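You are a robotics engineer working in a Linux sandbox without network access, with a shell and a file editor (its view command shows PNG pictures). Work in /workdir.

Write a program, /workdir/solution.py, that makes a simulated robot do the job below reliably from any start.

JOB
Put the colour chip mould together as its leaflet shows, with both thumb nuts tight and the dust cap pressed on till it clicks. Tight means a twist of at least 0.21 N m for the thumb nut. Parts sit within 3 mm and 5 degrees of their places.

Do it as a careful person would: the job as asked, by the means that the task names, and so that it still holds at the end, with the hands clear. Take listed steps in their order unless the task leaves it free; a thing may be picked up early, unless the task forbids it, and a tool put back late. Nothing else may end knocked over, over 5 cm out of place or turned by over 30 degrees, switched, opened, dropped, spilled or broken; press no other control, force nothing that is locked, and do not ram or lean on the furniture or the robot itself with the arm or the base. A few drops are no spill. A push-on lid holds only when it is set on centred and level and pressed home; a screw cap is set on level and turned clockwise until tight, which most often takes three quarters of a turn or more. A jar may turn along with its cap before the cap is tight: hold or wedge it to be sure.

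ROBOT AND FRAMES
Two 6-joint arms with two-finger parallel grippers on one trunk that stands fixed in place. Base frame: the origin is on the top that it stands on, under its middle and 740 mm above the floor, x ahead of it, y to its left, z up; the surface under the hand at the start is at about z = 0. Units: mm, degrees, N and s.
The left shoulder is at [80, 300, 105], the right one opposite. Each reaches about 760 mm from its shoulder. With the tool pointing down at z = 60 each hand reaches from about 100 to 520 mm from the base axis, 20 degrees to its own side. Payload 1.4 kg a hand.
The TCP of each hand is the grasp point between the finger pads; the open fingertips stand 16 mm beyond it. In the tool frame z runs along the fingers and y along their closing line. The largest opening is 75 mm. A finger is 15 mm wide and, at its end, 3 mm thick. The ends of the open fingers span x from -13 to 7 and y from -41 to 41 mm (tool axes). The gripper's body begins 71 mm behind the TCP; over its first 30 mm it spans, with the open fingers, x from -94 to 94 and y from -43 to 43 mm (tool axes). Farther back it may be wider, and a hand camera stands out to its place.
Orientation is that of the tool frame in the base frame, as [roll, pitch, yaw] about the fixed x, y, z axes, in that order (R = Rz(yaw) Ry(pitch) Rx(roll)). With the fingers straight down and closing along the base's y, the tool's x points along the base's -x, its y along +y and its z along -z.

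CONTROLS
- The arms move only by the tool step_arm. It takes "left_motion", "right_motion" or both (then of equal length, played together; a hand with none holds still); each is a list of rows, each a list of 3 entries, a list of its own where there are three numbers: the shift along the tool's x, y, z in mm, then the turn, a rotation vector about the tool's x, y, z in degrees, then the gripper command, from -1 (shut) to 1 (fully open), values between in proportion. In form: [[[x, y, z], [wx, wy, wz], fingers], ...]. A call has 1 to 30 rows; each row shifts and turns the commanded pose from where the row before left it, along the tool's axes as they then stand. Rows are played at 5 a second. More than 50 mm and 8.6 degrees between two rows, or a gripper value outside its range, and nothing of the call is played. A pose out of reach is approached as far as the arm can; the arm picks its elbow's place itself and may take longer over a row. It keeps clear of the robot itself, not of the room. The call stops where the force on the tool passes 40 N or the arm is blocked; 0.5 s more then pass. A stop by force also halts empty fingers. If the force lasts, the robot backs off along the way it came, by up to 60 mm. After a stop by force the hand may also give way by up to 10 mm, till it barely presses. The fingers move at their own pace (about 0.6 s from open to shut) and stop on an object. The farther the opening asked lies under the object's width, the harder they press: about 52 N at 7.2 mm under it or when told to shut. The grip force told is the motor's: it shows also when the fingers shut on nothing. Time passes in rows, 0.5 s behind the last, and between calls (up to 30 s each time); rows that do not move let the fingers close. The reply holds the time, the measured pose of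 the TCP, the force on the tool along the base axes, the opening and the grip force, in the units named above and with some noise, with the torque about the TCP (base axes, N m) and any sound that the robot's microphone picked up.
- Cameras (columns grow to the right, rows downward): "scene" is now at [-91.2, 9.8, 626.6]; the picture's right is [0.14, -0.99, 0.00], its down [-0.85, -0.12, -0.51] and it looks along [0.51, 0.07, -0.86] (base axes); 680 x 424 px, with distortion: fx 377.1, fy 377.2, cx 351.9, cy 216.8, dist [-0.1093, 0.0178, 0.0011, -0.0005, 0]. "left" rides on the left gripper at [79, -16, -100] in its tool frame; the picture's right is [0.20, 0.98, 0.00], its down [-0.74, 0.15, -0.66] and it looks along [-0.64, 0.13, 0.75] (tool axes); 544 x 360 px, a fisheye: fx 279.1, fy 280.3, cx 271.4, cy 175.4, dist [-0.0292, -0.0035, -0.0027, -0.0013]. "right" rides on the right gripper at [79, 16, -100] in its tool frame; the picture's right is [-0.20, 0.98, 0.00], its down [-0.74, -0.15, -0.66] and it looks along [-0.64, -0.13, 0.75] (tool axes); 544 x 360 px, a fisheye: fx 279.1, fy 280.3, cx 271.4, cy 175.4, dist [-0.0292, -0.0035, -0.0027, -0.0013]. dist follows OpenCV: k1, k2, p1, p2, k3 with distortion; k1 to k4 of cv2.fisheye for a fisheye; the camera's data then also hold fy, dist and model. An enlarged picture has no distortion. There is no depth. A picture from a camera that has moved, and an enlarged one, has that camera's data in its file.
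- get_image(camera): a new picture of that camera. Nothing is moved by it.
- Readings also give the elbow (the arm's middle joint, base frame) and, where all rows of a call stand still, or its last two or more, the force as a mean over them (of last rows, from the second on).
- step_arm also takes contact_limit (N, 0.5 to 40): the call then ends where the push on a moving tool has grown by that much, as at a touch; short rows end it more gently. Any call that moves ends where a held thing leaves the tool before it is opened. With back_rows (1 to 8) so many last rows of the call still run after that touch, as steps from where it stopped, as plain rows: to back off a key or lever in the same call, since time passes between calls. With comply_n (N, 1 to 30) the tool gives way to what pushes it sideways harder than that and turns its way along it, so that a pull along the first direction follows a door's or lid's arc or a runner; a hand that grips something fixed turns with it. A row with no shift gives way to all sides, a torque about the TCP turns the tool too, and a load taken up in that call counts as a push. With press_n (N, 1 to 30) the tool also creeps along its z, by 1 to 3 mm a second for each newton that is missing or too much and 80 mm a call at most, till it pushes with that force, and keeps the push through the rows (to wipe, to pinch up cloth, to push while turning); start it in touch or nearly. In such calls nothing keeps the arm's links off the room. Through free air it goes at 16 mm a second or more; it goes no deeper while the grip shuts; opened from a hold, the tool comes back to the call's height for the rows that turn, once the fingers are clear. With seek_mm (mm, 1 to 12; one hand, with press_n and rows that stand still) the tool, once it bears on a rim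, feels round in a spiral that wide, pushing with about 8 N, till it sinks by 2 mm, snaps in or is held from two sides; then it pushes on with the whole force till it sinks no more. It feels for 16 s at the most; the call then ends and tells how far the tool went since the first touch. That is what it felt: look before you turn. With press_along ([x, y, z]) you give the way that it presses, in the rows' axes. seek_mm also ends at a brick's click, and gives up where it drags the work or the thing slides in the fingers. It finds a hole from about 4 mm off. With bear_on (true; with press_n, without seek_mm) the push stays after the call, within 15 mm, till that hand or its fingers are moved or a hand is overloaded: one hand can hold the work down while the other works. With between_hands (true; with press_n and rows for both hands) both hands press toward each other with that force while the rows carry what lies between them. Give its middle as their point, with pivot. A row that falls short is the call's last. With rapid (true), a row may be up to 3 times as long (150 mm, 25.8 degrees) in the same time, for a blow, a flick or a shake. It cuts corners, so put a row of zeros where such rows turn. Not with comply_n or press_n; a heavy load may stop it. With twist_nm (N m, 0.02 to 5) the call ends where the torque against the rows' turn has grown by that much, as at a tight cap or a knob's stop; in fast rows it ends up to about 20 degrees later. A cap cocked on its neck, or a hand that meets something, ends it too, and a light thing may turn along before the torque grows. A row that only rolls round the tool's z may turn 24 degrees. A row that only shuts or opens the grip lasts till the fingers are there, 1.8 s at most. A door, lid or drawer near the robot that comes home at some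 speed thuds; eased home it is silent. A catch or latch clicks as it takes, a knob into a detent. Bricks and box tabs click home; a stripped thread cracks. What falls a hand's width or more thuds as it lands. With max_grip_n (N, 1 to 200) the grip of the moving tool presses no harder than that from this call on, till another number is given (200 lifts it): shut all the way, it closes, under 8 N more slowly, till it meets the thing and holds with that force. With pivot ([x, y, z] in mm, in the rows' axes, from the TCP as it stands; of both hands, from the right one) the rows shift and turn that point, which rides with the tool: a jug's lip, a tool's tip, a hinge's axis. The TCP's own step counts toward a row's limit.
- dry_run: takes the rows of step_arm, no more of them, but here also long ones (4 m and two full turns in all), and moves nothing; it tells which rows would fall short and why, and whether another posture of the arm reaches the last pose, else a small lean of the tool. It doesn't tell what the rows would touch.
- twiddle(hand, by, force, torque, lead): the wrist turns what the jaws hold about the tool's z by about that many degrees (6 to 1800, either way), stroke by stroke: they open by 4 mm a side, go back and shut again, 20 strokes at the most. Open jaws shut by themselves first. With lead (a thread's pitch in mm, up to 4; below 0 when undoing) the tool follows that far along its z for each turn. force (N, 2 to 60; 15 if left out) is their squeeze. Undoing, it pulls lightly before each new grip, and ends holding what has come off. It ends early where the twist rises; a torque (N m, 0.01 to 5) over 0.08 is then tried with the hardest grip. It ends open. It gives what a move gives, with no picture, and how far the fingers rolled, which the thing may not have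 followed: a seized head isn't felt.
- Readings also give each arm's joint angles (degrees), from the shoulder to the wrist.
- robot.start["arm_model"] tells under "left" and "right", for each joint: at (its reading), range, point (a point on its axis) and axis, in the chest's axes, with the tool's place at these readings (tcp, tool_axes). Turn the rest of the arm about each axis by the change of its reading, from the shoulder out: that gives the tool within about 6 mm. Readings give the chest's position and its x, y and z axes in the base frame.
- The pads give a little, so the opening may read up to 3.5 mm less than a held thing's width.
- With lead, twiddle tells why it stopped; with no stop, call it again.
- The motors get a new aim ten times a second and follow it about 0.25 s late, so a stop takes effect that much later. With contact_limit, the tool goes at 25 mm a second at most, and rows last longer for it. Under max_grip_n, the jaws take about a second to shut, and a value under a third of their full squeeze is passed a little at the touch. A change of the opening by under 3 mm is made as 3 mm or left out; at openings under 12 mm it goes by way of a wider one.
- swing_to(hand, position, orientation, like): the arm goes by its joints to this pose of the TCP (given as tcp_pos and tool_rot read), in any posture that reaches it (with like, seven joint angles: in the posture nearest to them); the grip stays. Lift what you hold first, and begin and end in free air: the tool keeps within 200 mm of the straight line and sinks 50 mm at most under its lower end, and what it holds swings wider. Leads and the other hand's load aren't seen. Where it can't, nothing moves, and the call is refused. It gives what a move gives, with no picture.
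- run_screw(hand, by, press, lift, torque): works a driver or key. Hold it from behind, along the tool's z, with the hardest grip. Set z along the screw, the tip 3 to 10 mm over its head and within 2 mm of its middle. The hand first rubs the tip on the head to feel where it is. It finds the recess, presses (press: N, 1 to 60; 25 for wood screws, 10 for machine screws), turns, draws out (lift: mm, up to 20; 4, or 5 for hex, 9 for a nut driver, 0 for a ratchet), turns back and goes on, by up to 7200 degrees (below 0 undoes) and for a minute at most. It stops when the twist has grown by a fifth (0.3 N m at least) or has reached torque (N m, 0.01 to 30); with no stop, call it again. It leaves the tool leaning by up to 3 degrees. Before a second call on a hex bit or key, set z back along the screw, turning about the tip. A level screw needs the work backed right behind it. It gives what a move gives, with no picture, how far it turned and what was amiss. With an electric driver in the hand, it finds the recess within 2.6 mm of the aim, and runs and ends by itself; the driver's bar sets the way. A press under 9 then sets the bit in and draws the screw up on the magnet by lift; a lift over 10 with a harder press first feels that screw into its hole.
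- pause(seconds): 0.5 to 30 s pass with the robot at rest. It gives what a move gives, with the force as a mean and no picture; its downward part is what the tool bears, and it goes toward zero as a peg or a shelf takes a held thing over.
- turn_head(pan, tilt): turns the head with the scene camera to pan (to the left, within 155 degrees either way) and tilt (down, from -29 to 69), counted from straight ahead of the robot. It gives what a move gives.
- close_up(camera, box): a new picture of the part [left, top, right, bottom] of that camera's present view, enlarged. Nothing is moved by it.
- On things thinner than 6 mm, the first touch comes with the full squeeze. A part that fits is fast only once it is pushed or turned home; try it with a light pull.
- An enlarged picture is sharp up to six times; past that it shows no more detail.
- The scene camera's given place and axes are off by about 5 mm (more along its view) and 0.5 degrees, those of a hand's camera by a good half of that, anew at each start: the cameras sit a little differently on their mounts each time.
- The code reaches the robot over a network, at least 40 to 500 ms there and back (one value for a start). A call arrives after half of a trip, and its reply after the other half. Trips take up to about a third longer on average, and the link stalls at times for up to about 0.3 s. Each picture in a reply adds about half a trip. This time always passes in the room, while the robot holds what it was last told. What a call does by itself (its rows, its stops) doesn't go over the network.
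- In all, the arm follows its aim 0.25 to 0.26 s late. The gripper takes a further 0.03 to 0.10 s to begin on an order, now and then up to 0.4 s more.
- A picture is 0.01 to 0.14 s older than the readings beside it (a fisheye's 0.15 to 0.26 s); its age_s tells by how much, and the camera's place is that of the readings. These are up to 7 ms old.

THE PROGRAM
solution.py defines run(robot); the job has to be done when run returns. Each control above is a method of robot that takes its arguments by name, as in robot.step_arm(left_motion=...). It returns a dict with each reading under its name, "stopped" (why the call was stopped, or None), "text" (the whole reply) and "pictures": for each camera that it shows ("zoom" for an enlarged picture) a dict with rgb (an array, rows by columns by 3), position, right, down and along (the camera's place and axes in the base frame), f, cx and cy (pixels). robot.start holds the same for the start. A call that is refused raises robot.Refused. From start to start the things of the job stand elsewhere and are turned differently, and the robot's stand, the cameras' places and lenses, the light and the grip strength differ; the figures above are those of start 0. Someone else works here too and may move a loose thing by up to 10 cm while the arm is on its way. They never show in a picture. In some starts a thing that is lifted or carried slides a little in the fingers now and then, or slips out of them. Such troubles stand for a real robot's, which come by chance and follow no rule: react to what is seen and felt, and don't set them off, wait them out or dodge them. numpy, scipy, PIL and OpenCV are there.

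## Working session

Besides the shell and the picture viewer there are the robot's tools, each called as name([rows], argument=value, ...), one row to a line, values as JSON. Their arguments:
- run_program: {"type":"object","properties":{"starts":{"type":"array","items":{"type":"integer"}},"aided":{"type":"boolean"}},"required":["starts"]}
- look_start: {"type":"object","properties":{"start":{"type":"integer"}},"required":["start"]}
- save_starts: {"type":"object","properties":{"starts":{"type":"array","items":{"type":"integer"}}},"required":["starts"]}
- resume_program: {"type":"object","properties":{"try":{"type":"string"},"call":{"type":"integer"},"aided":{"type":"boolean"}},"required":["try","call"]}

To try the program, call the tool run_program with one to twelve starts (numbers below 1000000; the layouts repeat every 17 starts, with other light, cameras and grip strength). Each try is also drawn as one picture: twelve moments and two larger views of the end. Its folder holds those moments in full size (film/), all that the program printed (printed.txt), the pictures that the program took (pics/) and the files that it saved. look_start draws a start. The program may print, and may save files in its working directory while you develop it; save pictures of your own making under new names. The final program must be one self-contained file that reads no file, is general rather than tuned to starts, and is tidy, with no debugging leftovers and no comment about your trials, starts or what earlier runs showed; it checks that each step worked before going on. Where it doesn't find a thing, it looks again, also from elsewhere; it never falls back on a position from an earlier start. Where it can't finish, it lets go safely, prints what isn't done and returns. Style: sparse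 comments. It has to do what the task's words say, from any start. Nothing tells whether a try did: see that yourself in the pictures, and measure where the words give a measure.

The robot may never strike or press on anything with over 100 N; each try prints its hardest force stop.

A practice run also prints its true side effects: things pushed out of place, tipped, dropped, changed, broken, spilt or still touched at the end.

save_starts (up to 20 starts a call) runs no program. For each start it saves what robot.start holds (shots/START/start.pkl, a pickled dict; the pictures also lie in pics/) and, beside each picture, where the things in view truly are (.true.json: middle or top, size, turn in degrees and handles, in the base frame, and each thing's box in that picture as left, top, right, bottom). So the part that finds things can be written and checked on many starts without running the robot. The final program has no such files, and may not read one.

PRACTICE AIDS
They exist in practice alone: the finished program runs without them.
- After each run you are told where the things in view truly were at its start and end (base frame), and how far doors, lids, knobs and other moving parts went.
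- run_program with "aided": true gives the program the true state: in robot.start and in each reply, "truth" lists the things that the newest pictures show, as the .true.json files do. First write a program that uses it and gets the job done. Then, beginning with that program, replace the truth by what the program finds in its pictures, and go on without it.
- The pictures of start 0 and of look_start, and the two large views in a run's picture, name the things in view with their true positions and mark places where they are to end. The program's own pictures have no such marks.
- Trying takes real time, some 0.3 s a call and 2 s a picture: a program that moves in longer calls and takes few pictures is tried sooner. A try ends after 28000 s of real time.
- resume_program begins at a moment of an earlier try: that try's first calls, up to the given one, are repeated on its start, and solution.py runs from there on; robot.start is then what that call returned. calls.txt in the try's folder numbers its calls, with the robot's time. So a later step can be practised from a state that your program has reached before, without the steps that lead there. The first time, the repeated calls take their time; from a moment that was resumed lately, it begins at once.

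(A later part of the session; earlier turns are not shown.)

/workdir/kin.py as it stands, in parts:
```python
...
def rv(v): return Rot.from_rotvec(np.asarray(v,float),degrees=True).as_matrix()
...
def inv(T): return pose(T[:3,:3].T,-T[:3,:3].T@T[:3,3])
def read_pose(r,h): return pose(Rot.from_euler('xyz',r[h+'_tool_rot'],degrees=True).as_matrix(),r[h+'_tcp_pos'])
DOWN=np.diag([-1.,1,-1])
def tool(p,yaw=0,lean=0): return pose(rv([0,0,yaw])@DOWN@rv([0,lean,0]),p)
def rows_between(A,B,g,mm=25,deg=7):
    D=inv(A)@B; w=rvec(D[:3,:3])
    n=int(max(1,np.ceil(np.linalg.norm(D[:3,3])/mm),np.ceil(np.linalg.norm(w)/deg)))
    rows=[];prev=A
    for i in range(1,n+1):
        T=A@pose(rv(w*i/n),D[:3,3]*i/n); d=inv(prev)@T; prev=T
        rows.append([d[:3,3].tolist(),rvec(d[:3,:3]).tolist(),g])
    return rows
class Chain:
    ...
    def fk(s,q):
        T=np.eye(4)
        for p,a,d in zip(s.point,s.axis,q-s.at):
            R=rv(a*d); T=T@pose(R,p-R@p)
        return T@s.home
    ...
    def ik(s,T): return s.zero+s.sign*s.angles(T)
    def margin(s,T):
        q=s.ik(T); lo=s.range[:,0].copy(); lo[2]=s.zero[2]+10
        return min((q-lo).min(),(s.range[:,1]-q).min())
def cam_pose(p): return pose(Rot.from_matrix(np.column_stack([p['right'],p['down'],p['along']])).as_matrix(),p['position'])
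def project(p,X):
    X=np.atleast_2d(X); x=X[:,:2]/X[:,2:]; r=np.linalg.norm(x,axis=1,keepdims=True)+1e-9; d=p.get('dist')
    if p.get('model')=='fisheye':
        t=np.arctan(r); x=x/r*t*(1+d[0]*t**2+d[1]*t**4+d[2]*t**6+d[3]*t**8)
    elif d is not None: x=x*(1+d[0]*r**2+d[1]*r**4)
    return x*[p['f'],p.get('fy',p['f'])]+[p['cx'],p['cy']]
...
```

View /workdir/v/r.png

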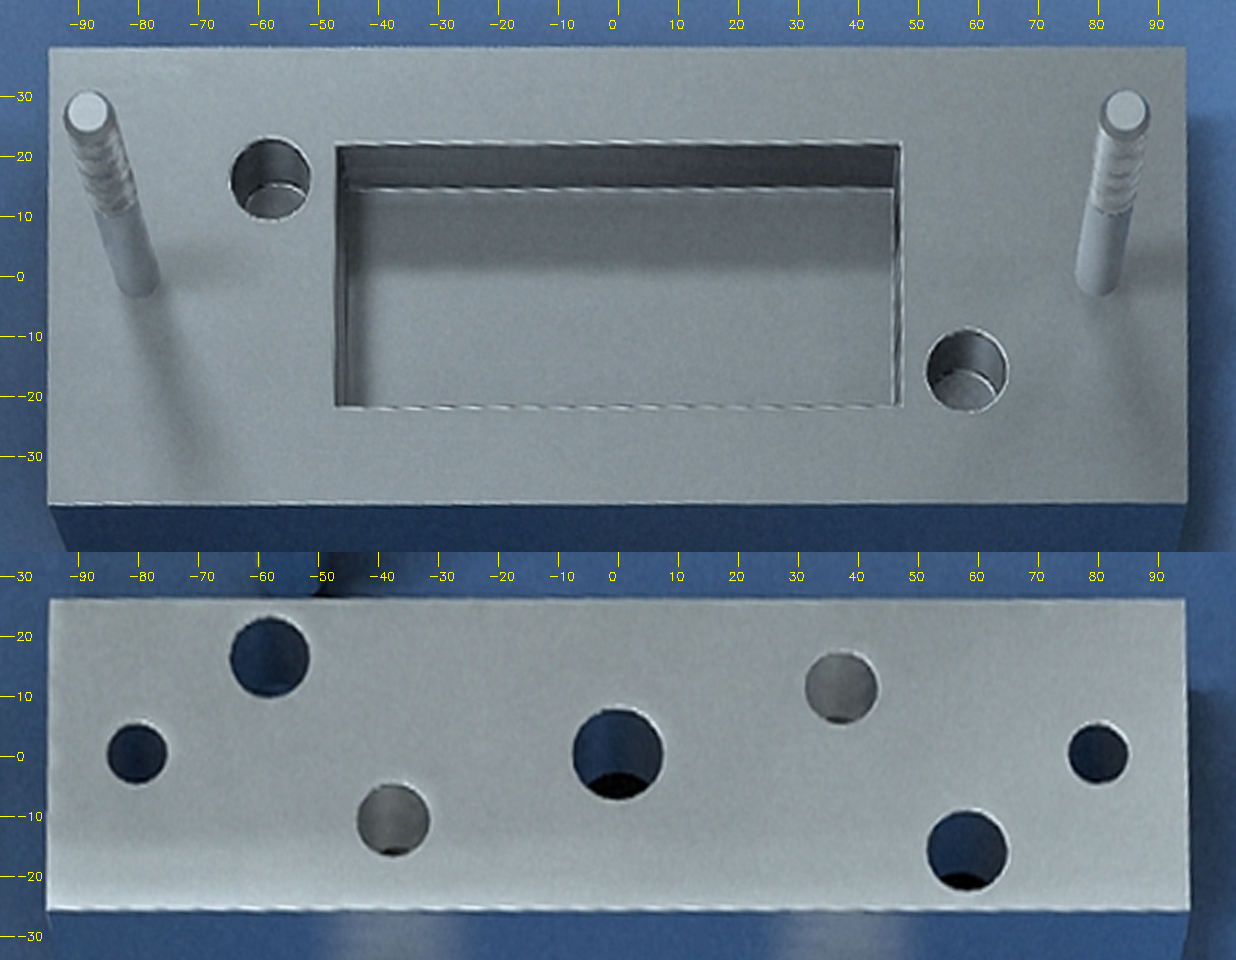

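```bash
cd /workdir; mkdir -p src; cat > src/a_geom.py <<'EOF'
"""Assembles the colour chip mould with two arms, guided by edge models of its parts.

Poses are 4 x 4 matrices in mm; angles are degrees. A twist is (shift, turn) in a pose's own axes.
"""
import cv2
import numpy as np
from scipy.spatial import ConvexHull
from scipy.spatial.transform import Rotation

norm = np.linalg.norm
UP = np.array([0.0, 0.0, 1.0])


class Failed(Exception):
    """A step did not work."""


# ---------------------------------------------------------------- geometry

def turn(vector):
    return cv2.Rodrigues(np.radians(np.asarray(vector, float)))[0]


def turn_of(R):
    return Rotation.from_matrix(R).as_rotvec(degrees=True)


def pose(p=(0, 0, 0), R=np.eye(3)):
    T = np.eye(4)
    T[:3, :3], T[:3, 3] = R, p
    return T


def spin(x=0.0, y=0.0, z=0.0):
    return pose(R=turn([x, y, z]))


def shift(x=0.0, y=0.0, z=0.0):
    return pose((x, y, z))


def inv(T):
    return pose(-T[:3, :3].T @ T[:3, 3], T[:3, :3].T)


def apply(T, X):
    return np.asarray(X, float) @ T[:3, :3].T + T[:3, 3]


def moved(T, twist):
    return T @ pose(twist[:3], turn(twist[3:]))


def twist_to(A, B):
    D = inv(A) @ B
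    return np.r_[D[:3, 3], turn_of(D[:3, :3])]


def unit(v):
    return v / (norm(v, axis=-1, keepdims=True) + 1e-12)


def angle(a, b):
    return np.degrees(np.arctan2(norm(np.cross(a, b)), np.dot(a, b)))


def swing(a, b):
    """The shortest turn that takes direction a to direction b."""
    return turn(unit(np.cross(a, b)) * angle(a, b))


def corners(low, high):
    return np.array([[x, y, z] for x in (low[0], high[0]) for y in (low[1], high[1])
                     for z in (low[2], high[2])], float)


def ring(x, y, z, r, n):
    a = np.arange(n) * 2 * np.pi / n
    return np.column_stack([x + r * np.cos(a), y + r * np.sin(a), np.full(n, float(z))])


class Solid:
    """A convex body."""

    def __init__(self, points):
        hull = ConvexHull(points)
        self.points = hull.points[hull.vertices]
        self.planes = np.unique(hull.equations.round(4), axis=0)
        self.middle = (self.points.min(0) + self.points.max(0)) / 2
        self.radius = norm(self.points - self.middle, axis=1).max()

    def distance(self, X):
        return (X @ self.planes[:, :3].T + self.planes[:, 3]).max(1)

    def hides(self, eye, X, grow):
        """Which of the points X lie behind this body, seen from eye."""
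        hidden = np.zeros(len(X), bool)
        near = norm(np.cross(unit(X - eye), self.middle - eye), axis=1) < self.radius + max(grow, 0)
        gap = self.planes[:, :3] @ eye + self.planes[:, 3] - grow
        rate = (X[near] - eye) @ self.planes[:, :3].T
        at = -gap / np.where(np.abs(rate) < 1e-9, 1e-9, rate)
        enter = np.where(rate < 0, at, 0).max(1, initial=0)
        hidden[near] = enter < np.where(rate >= 0, at, 1).min(1, initial=1)
        return hidden


class Shape:
    """The edges that a thing shows and the convex bodies that it is made of."""

    def __init__(self, step=1.0):
        self.step = step
        self.edges = np.zeros((0, 7))
        self.walls = []
        self.solids = []

    def path(self, points, weight=1.0):
        points = np.asarray(points, float)
        for a, b in zip(points, points[1:]):
            n = max(1, round(norm(b - a) / self.step))
            X = a + np.outer((np.arange(n) + 0.5) / n, b - a)
            self.edges = np.r_[self.edges, np.c_[X, np.tile(np.r_[unit(b - a), weight], (n, 1))]]
        return self

    def frame(self, x, y, z, weight=1.0):
        return self.path([(x, y, z), (-x, y, z), (-x, -y, z), (x, -y, z), (x, y, z)], weight)

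    def circle(self, r, z, x=0.0, y=0.0, weight=1.0):
        n = max(20, round(2 * np.pi * r / self.step))
        X = ring(x, y, z, r, n)
        self.edges = np.r_[self.edges, np.c_[X, np.cross(UP, X - (x, y, z)) / r, np.full(n, weight)]]
        return self

    def box(self, x, y, low, high, foot=1.0):
        self.solids.append(Solid(corners((-x, -y, low), (x, y, high))))
        for u, v, _ in corners((-x, -y, 0), (x, y, 0))[::2]:
            self.path([(u, v, low), (u, v, high)], foot)
        return self.frame(x, y, high).frame(x, y, low, foot)

    def lathe(self, profile, x=0.0, y=0.0):
        """A convex turned body; profile lists (radius, height, weight of that rim)."""
        self.solids.append(Solid(np.vstack([ring(x, y, z, r, 24) for r, z, _ in profile])))
        for r, z, weight in profile:
            if weight:
                self.circle(r, z, x, y, weight)
        for (r, z, _), (r2, z2, _) in zip(profile, profile[1:]):
            if r == r2:
                self.walls.append((x, y, r, z, z2))
        return self

    def outline(self, eye):
        """Rows of point, direction and weight for the edges that are seen from eye."""
        rows = [self.edges]
        for x, y, r, low, high in self.walls:
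            far = np.hypot(eye[0] - x, eye[1] - y)
            if far > r:
                n = max(2, round((high - low) / self.step))
                z = low + (np.arange(n) + 0.5) * (high - low) / n
                for side in (-1, 1):
                    a = np.arctan2(eye[1] - y, eye[0] - x) + side * np.arccos(r / far)
                    row = np.tile([x + r * np.cos(a), y + r * np.sin(a), 0, 0, 0, 1, 1], (n, 1))
                    row[:, 2] = z
                    rows.append(row)
        rows = np.vstack(rows)
        return rows[~self.hides(eye, rows[:, :3], -0.1)]

    def hides(self, eye, X, grow):
        hidden = np.zeros(len(X), bool)
        for solid in self.solids:
            hidden |= solid.hides(eye, X, grow)
        return hidden

    @property
    def points(self):
        return np.vstack([solid.points for solid in self.solids])
EOF
cat > src/c_vision.py <<'EOF'
# ---------------------------------------------------------------- seeing

def camera_pose(data):
    axes = np.column_stack([data['right'], data['down'], data['along']])
    return pose(data['position'], Rotation.from_matrix(axes).as_matrix())


def to_pixels(lens, X):
    """Pixels of points that are given in the camera's frame."""
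    x = X[:, :2] / np.maximum(X[:, 2:], 1.0)
    k = lens.get('dist')
    if k is not None:
        r = norm(x, axis=1, keepdims=True) + 1e-9
        if lens.get('model') == 'fisheye':
            t = np.arctan(r)
            x = x / r * t * (1 + k[0] * t ** 2 + k[1] * t ** 4 + k[2] * t ** 6 + k[3] * t ** 8)
        else:
            r = np.minimum(r, 1.6)
            x = x * (1 + k[0] * r ** 2 + k[1] * r ** 4)
    return x * (lens['f'], lens.get('fy', lens['f'])) + (lens['cx'], lens['cy'])


class View:
    """A picture, the pose of its camera, and the (shape, pose) pairs that may hide things in it."""

    def __init__(self, data, eye, blockers=()):
        self.lens, self.eye, self.blockers = data, eye, list(blockers)
        self.rgb = np.asarray(data['rgb'], np.float32)
        self.size = np.array(self.rgb.shape[1::-1])
        self.tone = cv2.GaussianBlur(np.sqrt(self.rgb + 12) * 20, (0, 0), 0.8)
        self.grain = max(0.5, float(np.median(norm(np.diff(self.tone, axis=1), axis=2))))
        self.maps = {}

    def pixels(self, X):
        return to_pixels(self.lens, apply(inv(self.eye), np.atleast_2d(X)))

    def inside(self, uv, border=3):
        return ((uv > border) & (uv < self.size - 1 - border)).all(-1)

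    def scale(self, point):
        """Pixels to a mm at that point."""
        return self.lens['f'] / max(apply(inv(self.eye), point)[2], 1.0)

    def hidden(self, X):
        hidden = np.zeros(len(X), bool)
        for shape, T in self.blockers:
            back = inv(T)
            hidden |= shape.hides(apply(back, self.eye[:3, 3]), apply(back, X), 0.4)
        return hidden

    def outline(self, shape, T):
        rows = shape.outline(apply(inv(T), self.eye[:3, 3]))
        X = apply(T, rows[:, :3])
        return rows[self.inside(self.pixels(X)) & ~self.hidden(X)]

    def trace(self, rows, T):
        """Pixels, normals and weights of outline rows; edges seen end-on count less."""
        uv = self.pixels(apply(T, rows[:, :3]))
        along = self.pixels(apply(T, rows[:, :3] + 0.1 * rows[:, 3:6])) - uv
        weight = rows[:, 6] * np.minimum(1, norm(along, axis=1) / (0.1 * self.scale(T[:3, 3])))
        return uv, unit(along)[:, ::-1] * (1, -1), weight

    def crossings(self, uv, normal, reach):
        """Offsets along each normal and how clear an edge peaks there (0 to 1)."""
        d = np.arange(-reach - 2, reach + 2.01, 0.5)
        profile = 0
        for t in (-2, -1, 0, 1, 2):
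            at = (uv + t * normal[:, ::-1] * (1, -1))[:, None] + d[:, None] * normal[:, None]
            profile = profile + cv2.remap(self.tone, at.astype(np.float32), None, cv2.INTER_LINEAR,
                                          borderMode=cv2.BORDER_REPLICATE)
        slope = norm(profile[:, 3:] - profile[:, :-3], axis=2) / 7.5
        a, b, c = slope[:, :-2], slope[:, 1:-1], slope[:, 2:]
        offset = d[1:-4] + 0.75 + 0.25 * np.clip((c - a) / (2 * b - a - c + 1e-6), -1, 1)
        return offset, np.where((b >= a) & (b > c), b * b / (b * b + (1.2 + self.grain) ** 2), 0)

    def edge_maps(self, shrink):
        """How clear an edge lies near each pixel, for twelve normals, in a picture shrunk that much."""
        if shrink not in self.maps:
            small = cv2.resize(self.tone, None, fx=1 / shrink, fy=1 / shrink, interpolation=cv2.INTER_AREA)
            gx, gy = (cv2.Sobel(small, cv2.CV_32F, *d) / 8 for d in ((1, 0), (0, 1)))
            xx, xy, yy = ((a * b).sum(2) for a, b in ((gx, gx), (gx, gy), (gy, gy)))
            maps = []
            for a in np.arange(12) * np.pi / 12:
                across = np.maximum((xx - yy) * np.cos(2 * a) + 2 * xy * np.sin(2 * a) - 0.6 * (xx + yy), 0)
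                clear = (across / (across + 0.4 * (2.5 + self.grain) ** 2)).astype(np.float32)
                maps.append(cv2.GaussianBlur(clear, (0, 0), 0.7) - 0.5 * cv2.blur(clear, (9, 9)))
            self.maps[shrink] = np.array(maps)
        return self.maps[shrink]


def spread(T, shifts, turns):
    """Covariance of a twist of T from standard deviations along and about the outer axes."""
    R = np.kron(np.eye(2), T[:3, :3])
    return R.T @ np.diag(np.r_[np.broadcast_to(shifts, 3), np.broadcast_to(turns, 3)] ** 2.0) @ R


class Fit:
    """A pose, how much of its outline is borne out (0 to 1), and what the pictures alone say of it."""

    def __init__(self, T, score=0.0, seen=0.0, info=np.zeros((6, 6)), pull=np.zeros(6)):
        self.T, self.score, self.seen, self.info, self.pull = T, score, seen, info, pull


def refine(shape, T, views, prior, cov, widths=(3, 2, 1.5, 1, 1, 0.8)):
    """Moves the pose T till the shape's edges lie on those of the views."""
    stiffness = np.linalg.inv(cov)
    for width in widths:
        info, pull, found, total = np.zeros((6, 6)), np.zeros(6), 0.0, 0.0
        for view in views:
            rows = view.outline(shape, T)
            if len(rows) < 6:
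                continue
            uv, normal, weight = view.trace(rows, T)
            offset, clear = view.crossings(uv, normal, np.ceil(2.5 * width))
            likely = clear * np.exp(-0.5 * (offset / width) ** 2)
            best = np.arange(len(uv)), likely.argmax(1)
            J = np.column_stack([((view.pixels(apply(moved(T, d), rows[:, :3])) - uv) * normal).sum(1)
                                 for d in 0.01 * np.eye(6)]) / 0.01
            w = weight * likely[best] * min(1, 40 / weight.sum()) / (0.5 * width) ** 2
            info += J.T @ (J * w[:, None])
            pull += J.T @ (w * offset[best])
            found += weight @ likely[best]
            total += weight.sum()
        if not total:
            return Fit(T)
        step = np.linalg.solve(info + stiffness, pull + stiffness @ twist_to(T, prior))
        T = moved(T, step)
    return Fit(T, found / total, total * shape.step, info, pull - info @ step)


def slide(shape, T, view, reach, count=3, grid=1.0):
    """The best (score, pose) pairs when the shape is slid up to reach mm across the view."""
    rows = view.outline(shape, T)
    if len(rows) < 6:
        return []
    rows = rows[::1 + len(rows) // 200]
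    scale = view.scale(T[:3, 3])
    shrink = int(np.clip(round(scale * grid), 1, 6))
    uv, normal, weight = view.trace(rows, T)
    n = int(np.ceil(reach * scale / shrink))
    maps = np.pad(view.edge_maps(shrink), ((0, 0), (n, n + 1), (n, n + 1)))
    bins = np.round(np.arctan2(normal[:, 1], normal[:, 0]) * 12 / np.pi).astype(int) % 12
    score = np.zeros((2 * n + 1, 2 * n + 1), np.float32)
    for (u, v), b, w in zip(np.round((uv + 0.5) / shrink - 0.5).astype(int), bins, weight / weight.sum()):
        score += w * maps[b, v:v + 2 * n + 1, u:u + 2 * n + 1]
    peaks = np.argwhere(score >= cv2.dilate(score, np.ones((5, 5))))
    peaks = peaks[np.argsort(-score[tuple(peaks.T)])[:count]]
    return [(score[v, u], pose(view.eye[:3, :3] @ np.array([u - n, v - n, 0]) * shrink / scale) @ T)
            for v, u in peaks]
EOF
cat > dev.py <<'EOF'
import glob,pickle,json,sys,os
for _f in sorted(glob.glob('/workdir/src/*.py')): exec(compile(open(_f).read(),_f,'exec'),globals())
np.set_printoptions(suppress=True,linewidth=170,precision=2)
def load(f):
    p=json.load(open(f+'.json')); p['rgb']=cv2.imread(f+'.png')[:,:,::-1].copy(); return p
def draw(view,items,k=1,gain=1.0):
    im=np.clip(view.rgb*gain,0,255).astype(np.uint8)
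    if k!=1: im=cv2.resize(im,None,fx=k,fy=k,interpolation=cv2.INTER_CUBIC)
    for it in items:
        shape,T=it[:2]; col=it[2] if len(it)>2 else (0,255,0)
        rows=view.outline(shape,T)
        if len(rows):
            for u,v in (view.pixels(apply(T,rows[:,:3]))+.5)*k-.5: im[int(round(v)),int(round(u))]=col
    return im
def montage(ims,out,cols=3,labels=None,scale=1):
    h=max(i.shape[0] for i in ims);w=max(i.shape[1] for i in ims)
    W=np.zeros((h*((len(ims)+cols-1)//cols),w*min(cols,len(ims)),3),np.uint8)
    for n,i in enumerate(ims):
        i=np.ascontiguousarray(i).astype(np.uint8)
        if labels: cv2.putText(i,str(labels[n]),(4,16),0,.5/min(scale,1)**.5,(255,255,0),1)
        W[(n//cols)*h:(n//cols)*h+i.shape[0],(n%cols)*w:(n%cols)*w+i.shape[1]]=i
    if scale!=1: W=cv2.resize(W,None,fx=scale,fy=scale,interpolation=cv2.INTER_AREA)
    cv2.imwrite(out,W[:,:,::-1])
def rpose(r,h): return pose(r[h+'_tcp_pos'],Rotation.from_euler('xyz',r[h+'_tool_rot'],degrees=True).as_matrix())
EOF
cat > t.py <<'EOF'
from dev import *
def bolster(p):
    s=Shape(2.0).box(95,38,-p['th'],0,0.3).frame(p['px'],p['py'],0)
    for k in(-1,1):
        s.circle(p['gr'],0,k*p['gx'],-k*p['gy']).lathe([(p['sr'],0,0),(p['sr'],p['sh']-p['sc'],.3),(p['sr']-p['sc'],p['sh'],1)],k*p['sx'],0)
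    return s
P=dict(th=22,px=47.2,py=22,gr=6.7,gx=58,gy=16,sr=4,sh=46,sc=1,sx=80)
B=bolster(P)
D=pickle.load(open('runs/005_start5/log.pkl','rb'));L=D['log']
TB=pose((245,15,30),turn([0,0,-90]))
ims=[];import time;fits=[]
for l in L:
    if l['tag']!='bolster':continue
    t=time.time()
    eye=camera_pose(l['pic']);eye=eye@spin(-5,0,0)
    v=View(l['pic'],eye)
    c=[]
    for yaw in(-4,-2,0,2,4):
      for dz in(-8,0,8):
        c+=slide(B,TB@spin(z=yaw)@shift(z=dz),v,25,2,1.5)
    c.sort(key=lambda x:-x[0])
    f=max([refine(B,T,[v],T,spread(T,10,5),(6,4,3,2,1.5,1,1,.8)) for s,T in c[:4]],key=lambda f:f.score)
    true_eye=TB@inv(f.T)@eye
    Tt=rpose(l['r'],l['h']);M=inv(Tt)@camera_pose(l['pic'])
    E=true_eye@inv(M)
    print(l['h'],round(c[0][0],2),round(f.score,2),'dp',E[:3,3]-Tt[:3,3],'dR',turn_of(E[:3,:3]@Tt[:3,:3].T),'tool',twist_to(Tt,E),l['r'][l['h']+'_joint angles'],round(time.time()-t,1))
    ims.append(draw(v,[(B,f.T)]));fits.append((v,f.T))
montage(ims[:6],'v/a.png',3)
pickle.dump([(v.lens,v.eye,T) for v,T in fits],open('fits.pkl','wb'))
EOF
python3 t.py
```

```text
right 0.33 0.45 dp [  1.03  -3.73 -13.09] dR [ 1.52 -0.36  0.82] tool [-1.14 -3.72 13.09 -1.51 -0.38 -0.84] [53.8, 22.1, 0.0, 79.4, 79.0, 89.6, 53.3] 0.3
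right 0.44 0.84 dp [-3.38  0.33 -2.71] dR [ 1.32 -0.21  0.64] tool [ 2.2   2.59  2.71 -0.8  -1.07 -0.64] [55.9, 27.1, 0.0, 71.5, 81.2, 90.0, 11.5] 0.3
right 0.51 0.92 dp [-0.58  0.95 -3.66] dR [1.45 0.03 0.72] tool [-0.93  0.6   3.67 -0.04 -1.45 -0.72] [59.7, 29.5, 0.0, 67.8, 82.6, 90.1, -29.7] 0.3
right 0.47 0.79 dp [ 0.85  3.56 -4.21] dR [1.75 0.55 0.71] tool [-1.95 -3.13  4.18  0.84 -1.62 -0.72] [63.6, 27.4, 0.0, 71.6, 81.4, 90.0, -70.8] 0.3
right 0.32 0.41 dp [ -2.32  -0.57 -12.53] dR [-0.92 -1.11 -0.22] tool [ 1.74 -1.58 12.54  0.25 -1.42  0.23] [54.1, 17.5, 0.0, 85.5, 77.3, 90.0, 83.8] 0.3
left 0.5 0.77 dp [ 5.29  5.27 -4.99] dR [ 1.72 -0.74 -3.41] tool [-5.32  5.29  4.94 -1.76 -0.74  3.39] [50.8, 16.7, 0.0, 86.4, 77.3, 89.6, 50.7] 0.3
left 0.43 0.69 dp [ 7.18  1.89 -3.82] dR [ 1.57 -1.37 -3.15] tool [-3.79  6.4   3.81 -2.07  0.14  3.15] [53.3, 21.2, 0.0, 79.7, 78.9, 89.8, 8.8] 0.4
left 0.5 0.52 dp [ 9.54  6.   -2.37] dR [-3.7   0.7  -3.74] tool [ 5.92  9.6   2.35  0.74 -3.69  3.73] [57.5, 22.9, 0.0, 77.6, 79.4, 89.9, -32.0] 0.3
left 0.39 0.58 dp [ 5.01 -2.22 -7.06] dR [ 0.3   0.9  -3.14] tool [ 1.96  5.17  7.02  0.85 -0.4   3.15] [61.3, 20.6, 0.0, 81.2, 78.6, 89.9, -73.4] 0.3
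left 0.48 0.77 dp [ 2.05  6.31 -5.35] dR [ 1.72 -0.83 -3.62] tool [-4.92  4.44  5.37 -1.08 -1.59  3.61] [51.0, 12.1, 0.0, 92.3, 75.9, 89.9, 80.7] 0.3
```

View /workdir/v/a.png

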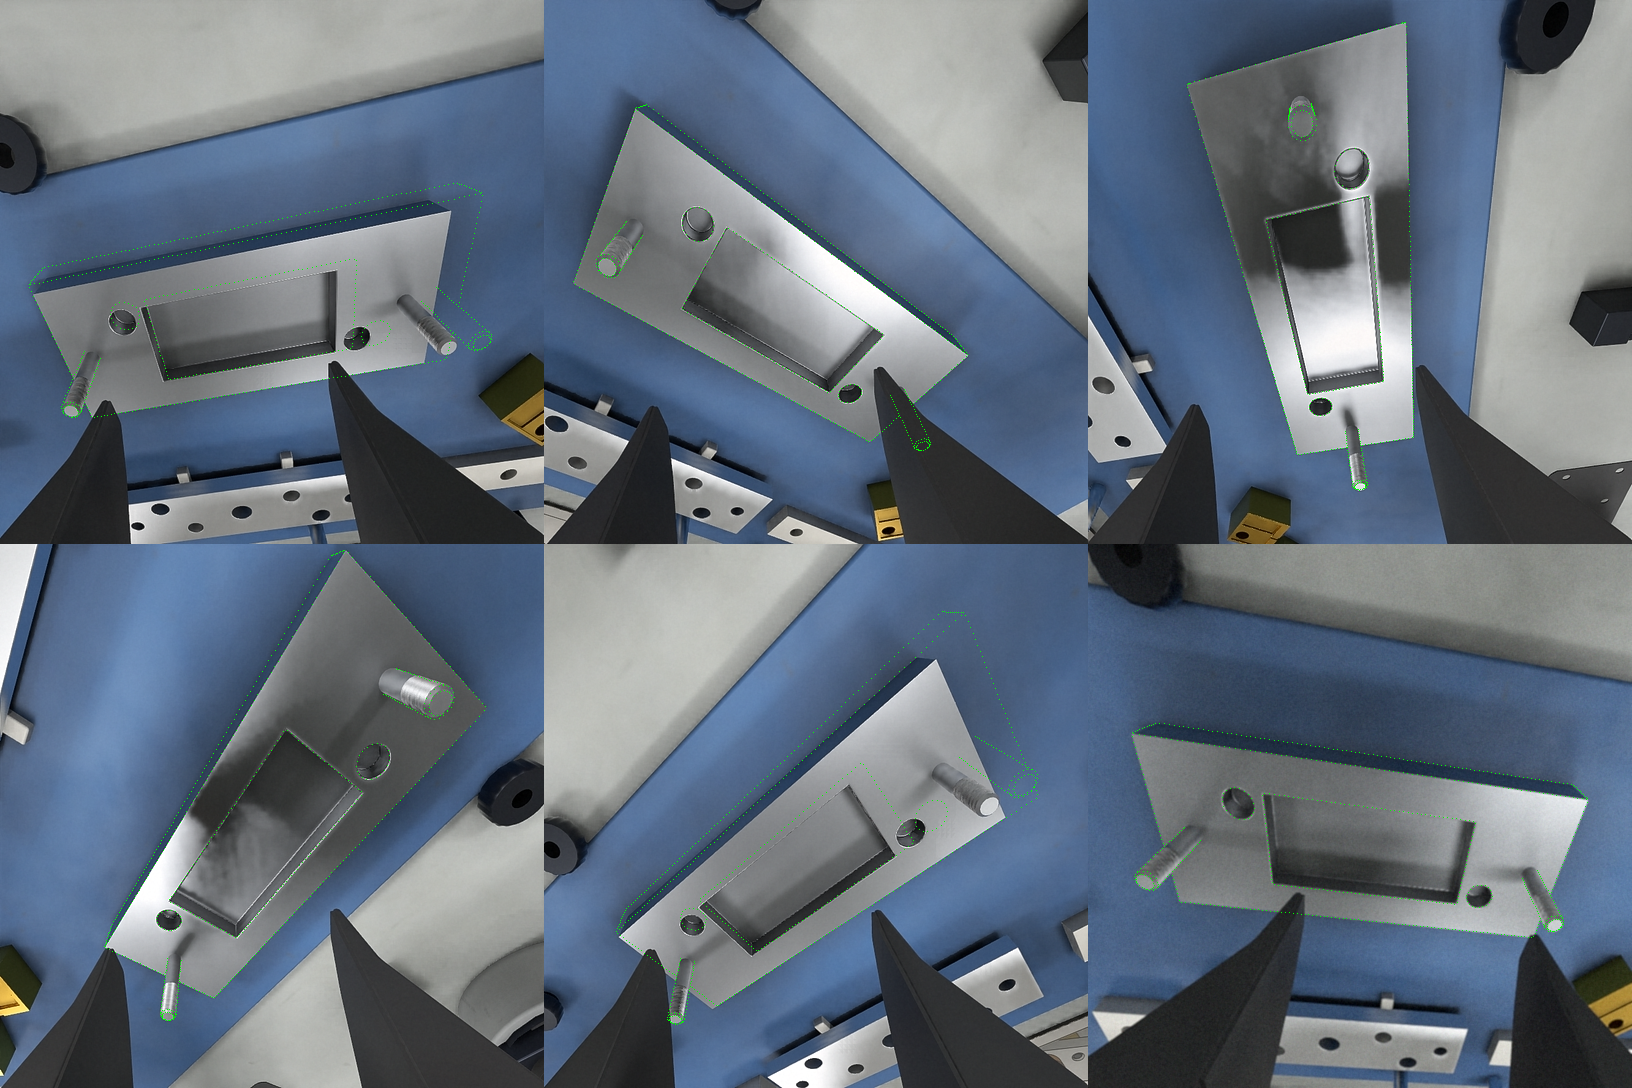

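```bash
cd /workdir; cat > dims.py <<'EOF'
from dev import *
def bolster(p):
    s=Shape(2.0).box(95,38,-p['th'],0,0.3).frame(p['px'],p['py'],0)
    for k in(-1,1):
        s.circle(p['gr'],0,k*p['gx'],-k*p['gy']).lathe([(p['sr'],0,0),(p['sr'],p['sh']-p['sc'],.3),(p['sr']-p['sc'],p['sh'],1)],k*p['sx'],0)
    return s
def plate(p):
    s=Shape(2.0).box(95,26,-14,0,0.3).circle(p['cr'],0)
    for k in(-1,1):
        s.circle(p['gr'],0,k*p['gx'],-k*p['gy']).circle(p['sr'],0,k*p['sx'],0).circle(p['kr'],0,k*p['kx'],k*p['ky'])
    return s
def insert(p): return Shape(1).box(18,21,-13,13,.5).circle(p['r'],13,p['x'],p['y'])
def runner(p):
    s=Shape(1).box(10,21,-13,13,.5)
    for k in(-1,1): s.path([(-10,k*p['g'],13),(10,k*p['g'],13)])
    return s
def pin(r,h): return lambda p: Shape(.5).lathe([(r-p['c'],-h,1),(r,p['c']-h,1),(r,h-p['c'],1),(r-p['c'],h,1)])
def bush(p): return Shape(.7).lathe([(p['r']-p['c2'],-17,.5),(p['r'],p['c2']-17,.5),(p['r'],p['z'],0)]).lathe([(12,p['z'],1),(12,17-p['c'],1),(12-p['c'],17,1)]).circle(p['hr'],17-p['hz'])
def lring(p): return Shape(1).lathe([(22,-5.5,1),(22,5.5-p['c'],1),(22-p['c'],5.5,1)]).circle(p['r']+p['c2'],5.5).circle(p['r'],5.5-p['c2'])
def cap(p): return Shape(1).lathe([(15,-8,1),(15,8-p['c'],1),(15-p['c'],8,1)])
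def nut(p): return Shape(.7).lathe([(p['hr'],-9,1),(p['hr'],p['z'],0)]).lathe([(p['R'],p['z'],1),(p['R'],9-p['c'],0),(p['tr'],9,1)]).circle(p['r'],9)
M={'bolster':(bolster,dict(th=22,px=47.2,py=22,gr=6.7,gx=58,gy=16,sr=4,sh=46,sc=1,sx=80),9),
'plate':(plate,dict(cr=7.5,gr=6.7,gx=58,gy=16,sr=5,sx=80,kr=6,kx=37.5,ky=11),0),
'cavity insert':(insert,dict(r=5.7,x=9.3,y=11),0),'runner block':(runner,dict(g=3),0),
'core pin':(pin(5,14.5),dict(c=1.2),0),'guide pin':(pin(6,21),dict(c=1.5),0),
'sprue bush':(bush,dict(r=7,c2=1,z=-4,c=2,hr=2,hz=3),0),'locating ring':(lring,dict(c=1.2,r=12.7,c2=1),0),'dust cap':(cap,dict(c=1.5),0),
'thumb nut':(nut,dict(hr=9.5,z=-3,R=13.7,c=1,tr=13,r=4.3),0)}
if __name__=='__main__':
  D=pickle.load(open('runs/005_start5/log.pkl','rb'));L=D['log'];ims=[]
  for name,(mk,P,_) in M.items():
    S=mk(P);obs=[]
    for l in L:
        if l['tag']!=name: continue
        v=View(l['pic'],camera_pose(l['pic']))
        th=[t for t in D['start']['truth'] if norm(np.array(t['centre'][:2])-l['P'][:2])<3][0]
        T0=pose(list(th['centre'][:2])+[30 if name in('bolster','plate') else th['centre'][2]],turn([0,0,th['yaw']]))
        c=[]
        for yaw in(-4,-2,0,2,4)+((176,180,184) if name=='cavity insert' else ()):
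          for dz in(0,5,10): c+=slide(S,T0@spin(z=yaw)@shift(z=dz),v,20,2,1.5 if name in('bolster','plate') else .5)
        c.sort(key=lambda x:-x[0])
        f=max([refine(S,T,[v],T,spread(T,10,5),(6,4,3,2,1.5,1,1,.8)) for s,T in c[:5]],key=lambda f:f.score)
        obs.append([v,f.T,f.score])
    if name=='bolster': obs=[o for o in obs if o[2]>.7][:5]
    def total(P,keep=False):
        S=mk(P);t=0
        for o in obs:
            f=refine(S,o[1],[o[0]],o[1],spread(o[1],10,5),(1.5,1,.8));t+=f.score
            if keep:o[1]=f.T;o[2]=f.score
        return t/len(obs)
    for st in(.5,.2,.1):
        for k in P:
            P[k]=round(max((P[k]+st*d for d in(0,-1,1,-2,2) if P[k]+st*d!=0),key=lambda x:total({**P,k:x})),2)
        total(P,True)
    print(name,P,[round(o[2],2) for o in obs],flush=True)
    if name not in('bolster','plate'):
      for v,T,s in obs:
        im=draw(v,[(mk(P),T)],1,1.6 if name in('thumb nut','core pin','runner block') else 1);u,w=np.clip(v.pixels(T[:3,3])[0],180,544-180).astype(int)
        ims.append(im[w-180:w+180,u-180:u+180])
  montage(ims,'v/a.png',5)
EOF
time python3 dims.py
```

```text
bolster {'th': 21.8, 'px': 47.1, 'py': 21.7, 'gr': 6.6, 'gx': 57.9, 'gy': 16.0, 'sr': 3.9, 'sh': 46.3, 'sc': 1.0, 'sx': 80.0} [np.float64(0.92), np.float64(0.84), np.float64(0.9), np.float64(0.87), np.float64(0.92)]
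plate {'cr': 7.5, 'gr': 6.6, 'gx': 58.1, 'gy': 16.1, 'sr': 4.9, 'sx': 80.1, 'kr': 5.9, 'kx': 37.3, 'ky': 11.0} [np.float64(0.98), np.float64(0.94)]
cavity insert {'r': 4.7, 'x': 9.3, 'y': 11.0} [np.float64(0.81), np.float64(0.63)]
runner block {'g': 3.4} [np.float64(0.82), np.float64(0.72)]
core pin {'c': 1.5} [np.float64(0.86), np.float64(0.83)]
guide pin {'c': 1.8} [np.float64(0.76)]
sprue bush {'r': 6.8, 'c2': 1.4, 'z': -3.2, 'c': 1.5, 'hr': 2.0, 'hz': 3.0} [np.float64(0.88), np.float64(0.9)]
locating ring {'c': 0.8, 'r': 12.6, 'c2': 1.0} [np.float64(0.77), np.float64(0.84)]
dust cap {'c': 1.5} [np.float64(0.88), np.float64(0.93)]
thumb nut {'hr': 9.1, 'z': -2.9, 'R': 13.7, 'c': 2.4, 'tr': 13.1, 'r': 4.3} [np.float64(0.71), np.float64(0.75)]
real	0m34.536s
user	0m33.186s
sys	0m0.312s
```

View /workdir/v/a.png

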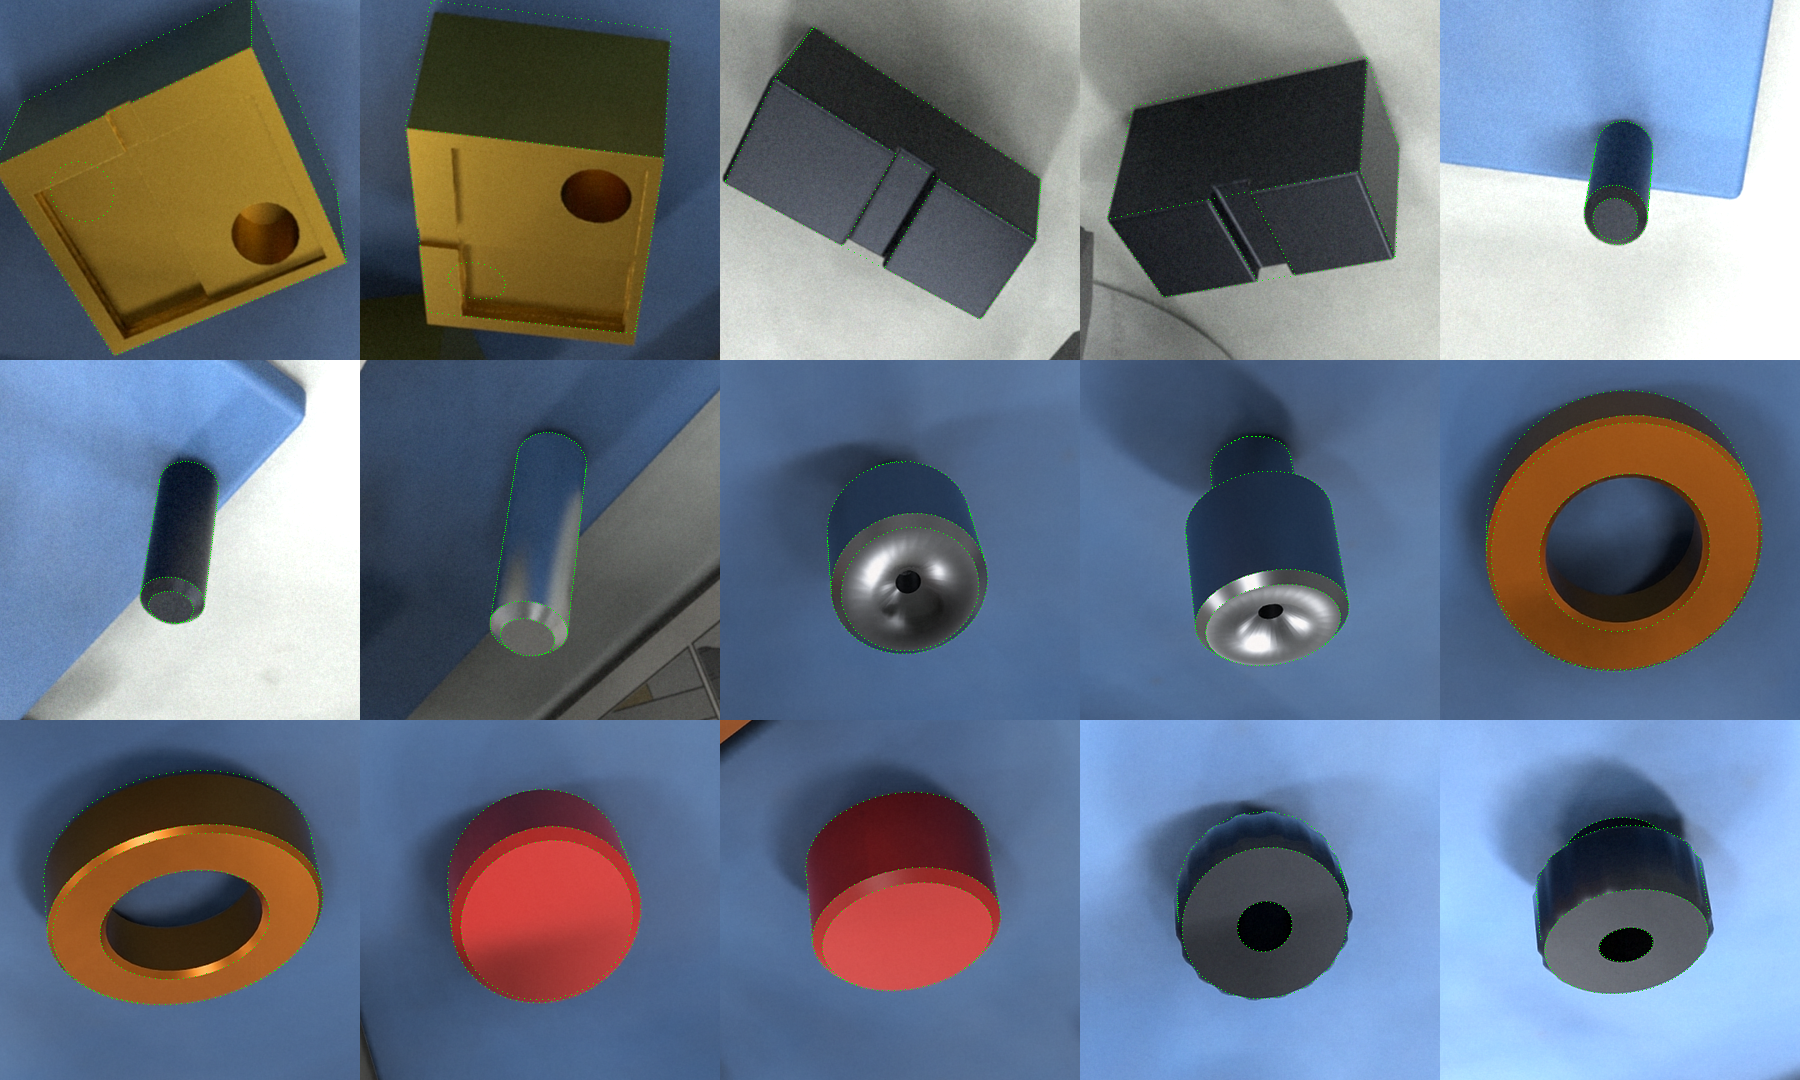

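```bash
cd /workdir; cat > exp3.py <<'EOF'
import pickle
def run(robot):
    S=robot.start
    cmd={h:read_pose(S,h) for h in('left','right')}
    ch={h:Chain(S['arm_model'][h],np.array(S['chest position'])) for h in cmd}
    mount={h:inv(cmd[h])@cam_pose(S['pictures'][h]) for h in cmd}
    log=[]; last={}
    def go(h,T,g=1,**k):
        qa,qb=ch[h].ik(cmd[h]),ch[h].ik(T); n=int(max(np.abs(qb-qa).max()/6,np.linalg.norm(T[:3,3]-cmd[h][:3,3])/35))+1
        rows=[]
        for i in range(1,n+1):
            B=ch[h].fk(qa+(qb-qa)*i/n)
            if i<n: B[2,3]=max(B[2,3],125)
            rows+=rows_between(cmd[h],B,g,45,8); cmd[h]=B
        rows.append([[0,0,0],[0,0,0],g])
        for i in range(0,len(rows),30):
            r=robot.step_arm(**{h+'_motion':rows[i:i+30]},**k)
            if r['stopped']: print(r['stopped'])
        last[h]=r
        return r
    def zoom(h,P,w,tag):
        r=last[h]
        u,v=project(S['pictures'][h],apply(inv(read_pose(r,h)@mount[h]),P))[0]
        u=np.clip(u,w,544-w);v=np.clip(v,w,360-w)
        z=robot.close_up(camera=h,box=[int(u-w),int(v-w),int(u+w),int(v+w)])
        log.append(dict(tag=tag,h=h,r={k:v for k,v in r.items() if k!='pictures'},pic=z['pictures']['zoom'],P=P,cmd=cmd[h]))
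    th=S['truth']
    def at(n,i=0): return [t['centre'] for t in th if t['name']==n][i]
    by=at('top plate')[1]+20
    def park(h):
        s=1 if h=='left' else -1
        dy=np.clip(by+s*500-s*300,-300,300); a=np.degrees(np.arcsin(dy/330))
        return tool([60+330*np.cos(np.radians(a)),s*300+dy,190],a,20)
    for h in cmd: go(h,park(h))
    robot.turn_head(pan=float(np.degrees(np.arctan2(by,380))),tilt=60)
    p=robot.get_image(camera='scene')['pictures']['scene']; log.append(dict(tag='scene',pic=p))
    for x in(130,390):
        for y in(-250,0,250):
            c=np.array([[x+a,by+y+b,z] for a in(-130,130) for b in(-135,135) for z in(0,50)])
            uv=project(p,apply(inv(cam_pose(p)),c)); lo=np.clip(uv.min(0),0,[680,424]);hi=np.clip(uv.max(0),0,[680,424])
            z=robot.close_up(camera='scene',box=[int(lo[0]),int(lo[1]),int(hi[0]),int(hi[1])])
            log.append(dict(tag='tile',pic=z['pictures']['zoom']))
    rng=np.random.default_rng(int(abs(at('dust cap')[0])) if any(t['name']=='dust cap' for t in th) else 0)
    for h in cmd:
        s=1 if h=='left' else -1
        T=tool([270,by+s*190,120],0,0)
        if NV:
          for g in(1,0,-1):
            go(h,T,g); go(h,T,g); zoom(h,apply(T,[0,0,0]),110,'own')
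        n=0
        while n<NV:
            name=['mould bolster','mould bolster','top plate'][n%3]; P=np.array(at(name)); P[2]=30
            T=tool([0,0,0],rng.uniform(-180,180),0)@pose(rv([rng.normal()*8,rng.uniform(-15,40) if n%2 else 0,0])); c=T@mount[h]
            dirn=T[:3,:3]@np.array([-.42,0,.9])
            T[:3,3]=P-dirn*rng.uniform(215,250)-c[:3,3]
            pts=apply(T,[[0,0,16],[-94,40,-70],[-94,-40,-70],[94,0,-100]])
            if ch[h].margin(T)<4 or pts[:,2].min()<100 or (pts[:,0]-pts[:,2]*.3).max()>455: continue
            go(h,T); zoom(h,P,140,name); n+=1
        if NV: go(h,park(h))
    pickle.dump(dict(log=log,start=S),open('log.pkl','wb'))
EOF
(cat kin.py; echo NV=15; cat exp3.py) > solution.py
cat > t.py <<'EOF'
from kin import *
import pickle
d=pickle.load(open('shots/0/start.pkl','rb'))
c=Chain(d['arm_model']['left'],np.array(d['chest position']))
for l in(-20,0,20): print(l,c.ik(tool([390,300,190],0,l)).round(),tool([390,300,190],0,l)[:3,2])
EOF
python3 t.py
```

```text
-20 [ 0.  5. 84. 71. 90. -0.] [ 0.34202014  0.         -0.93969262]
0 [ 0. 27. 56. 97. 90. -0.] [ 0.  0. -1.]
20 [  0.  58.  10. 133.  90.  -0.] [-0.34202014  0.         -0.93969262]
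```

```bash
cd /workdir; sed -i 's/190\],a,20)/190],a,-20)/; s/rng.uniform(-15,40)/rng.uniform(-25,40)/' exp3.py; (cat kin.py; echo NV=15; cat exp3.py) > solution.py
```

```text
(no output)
```

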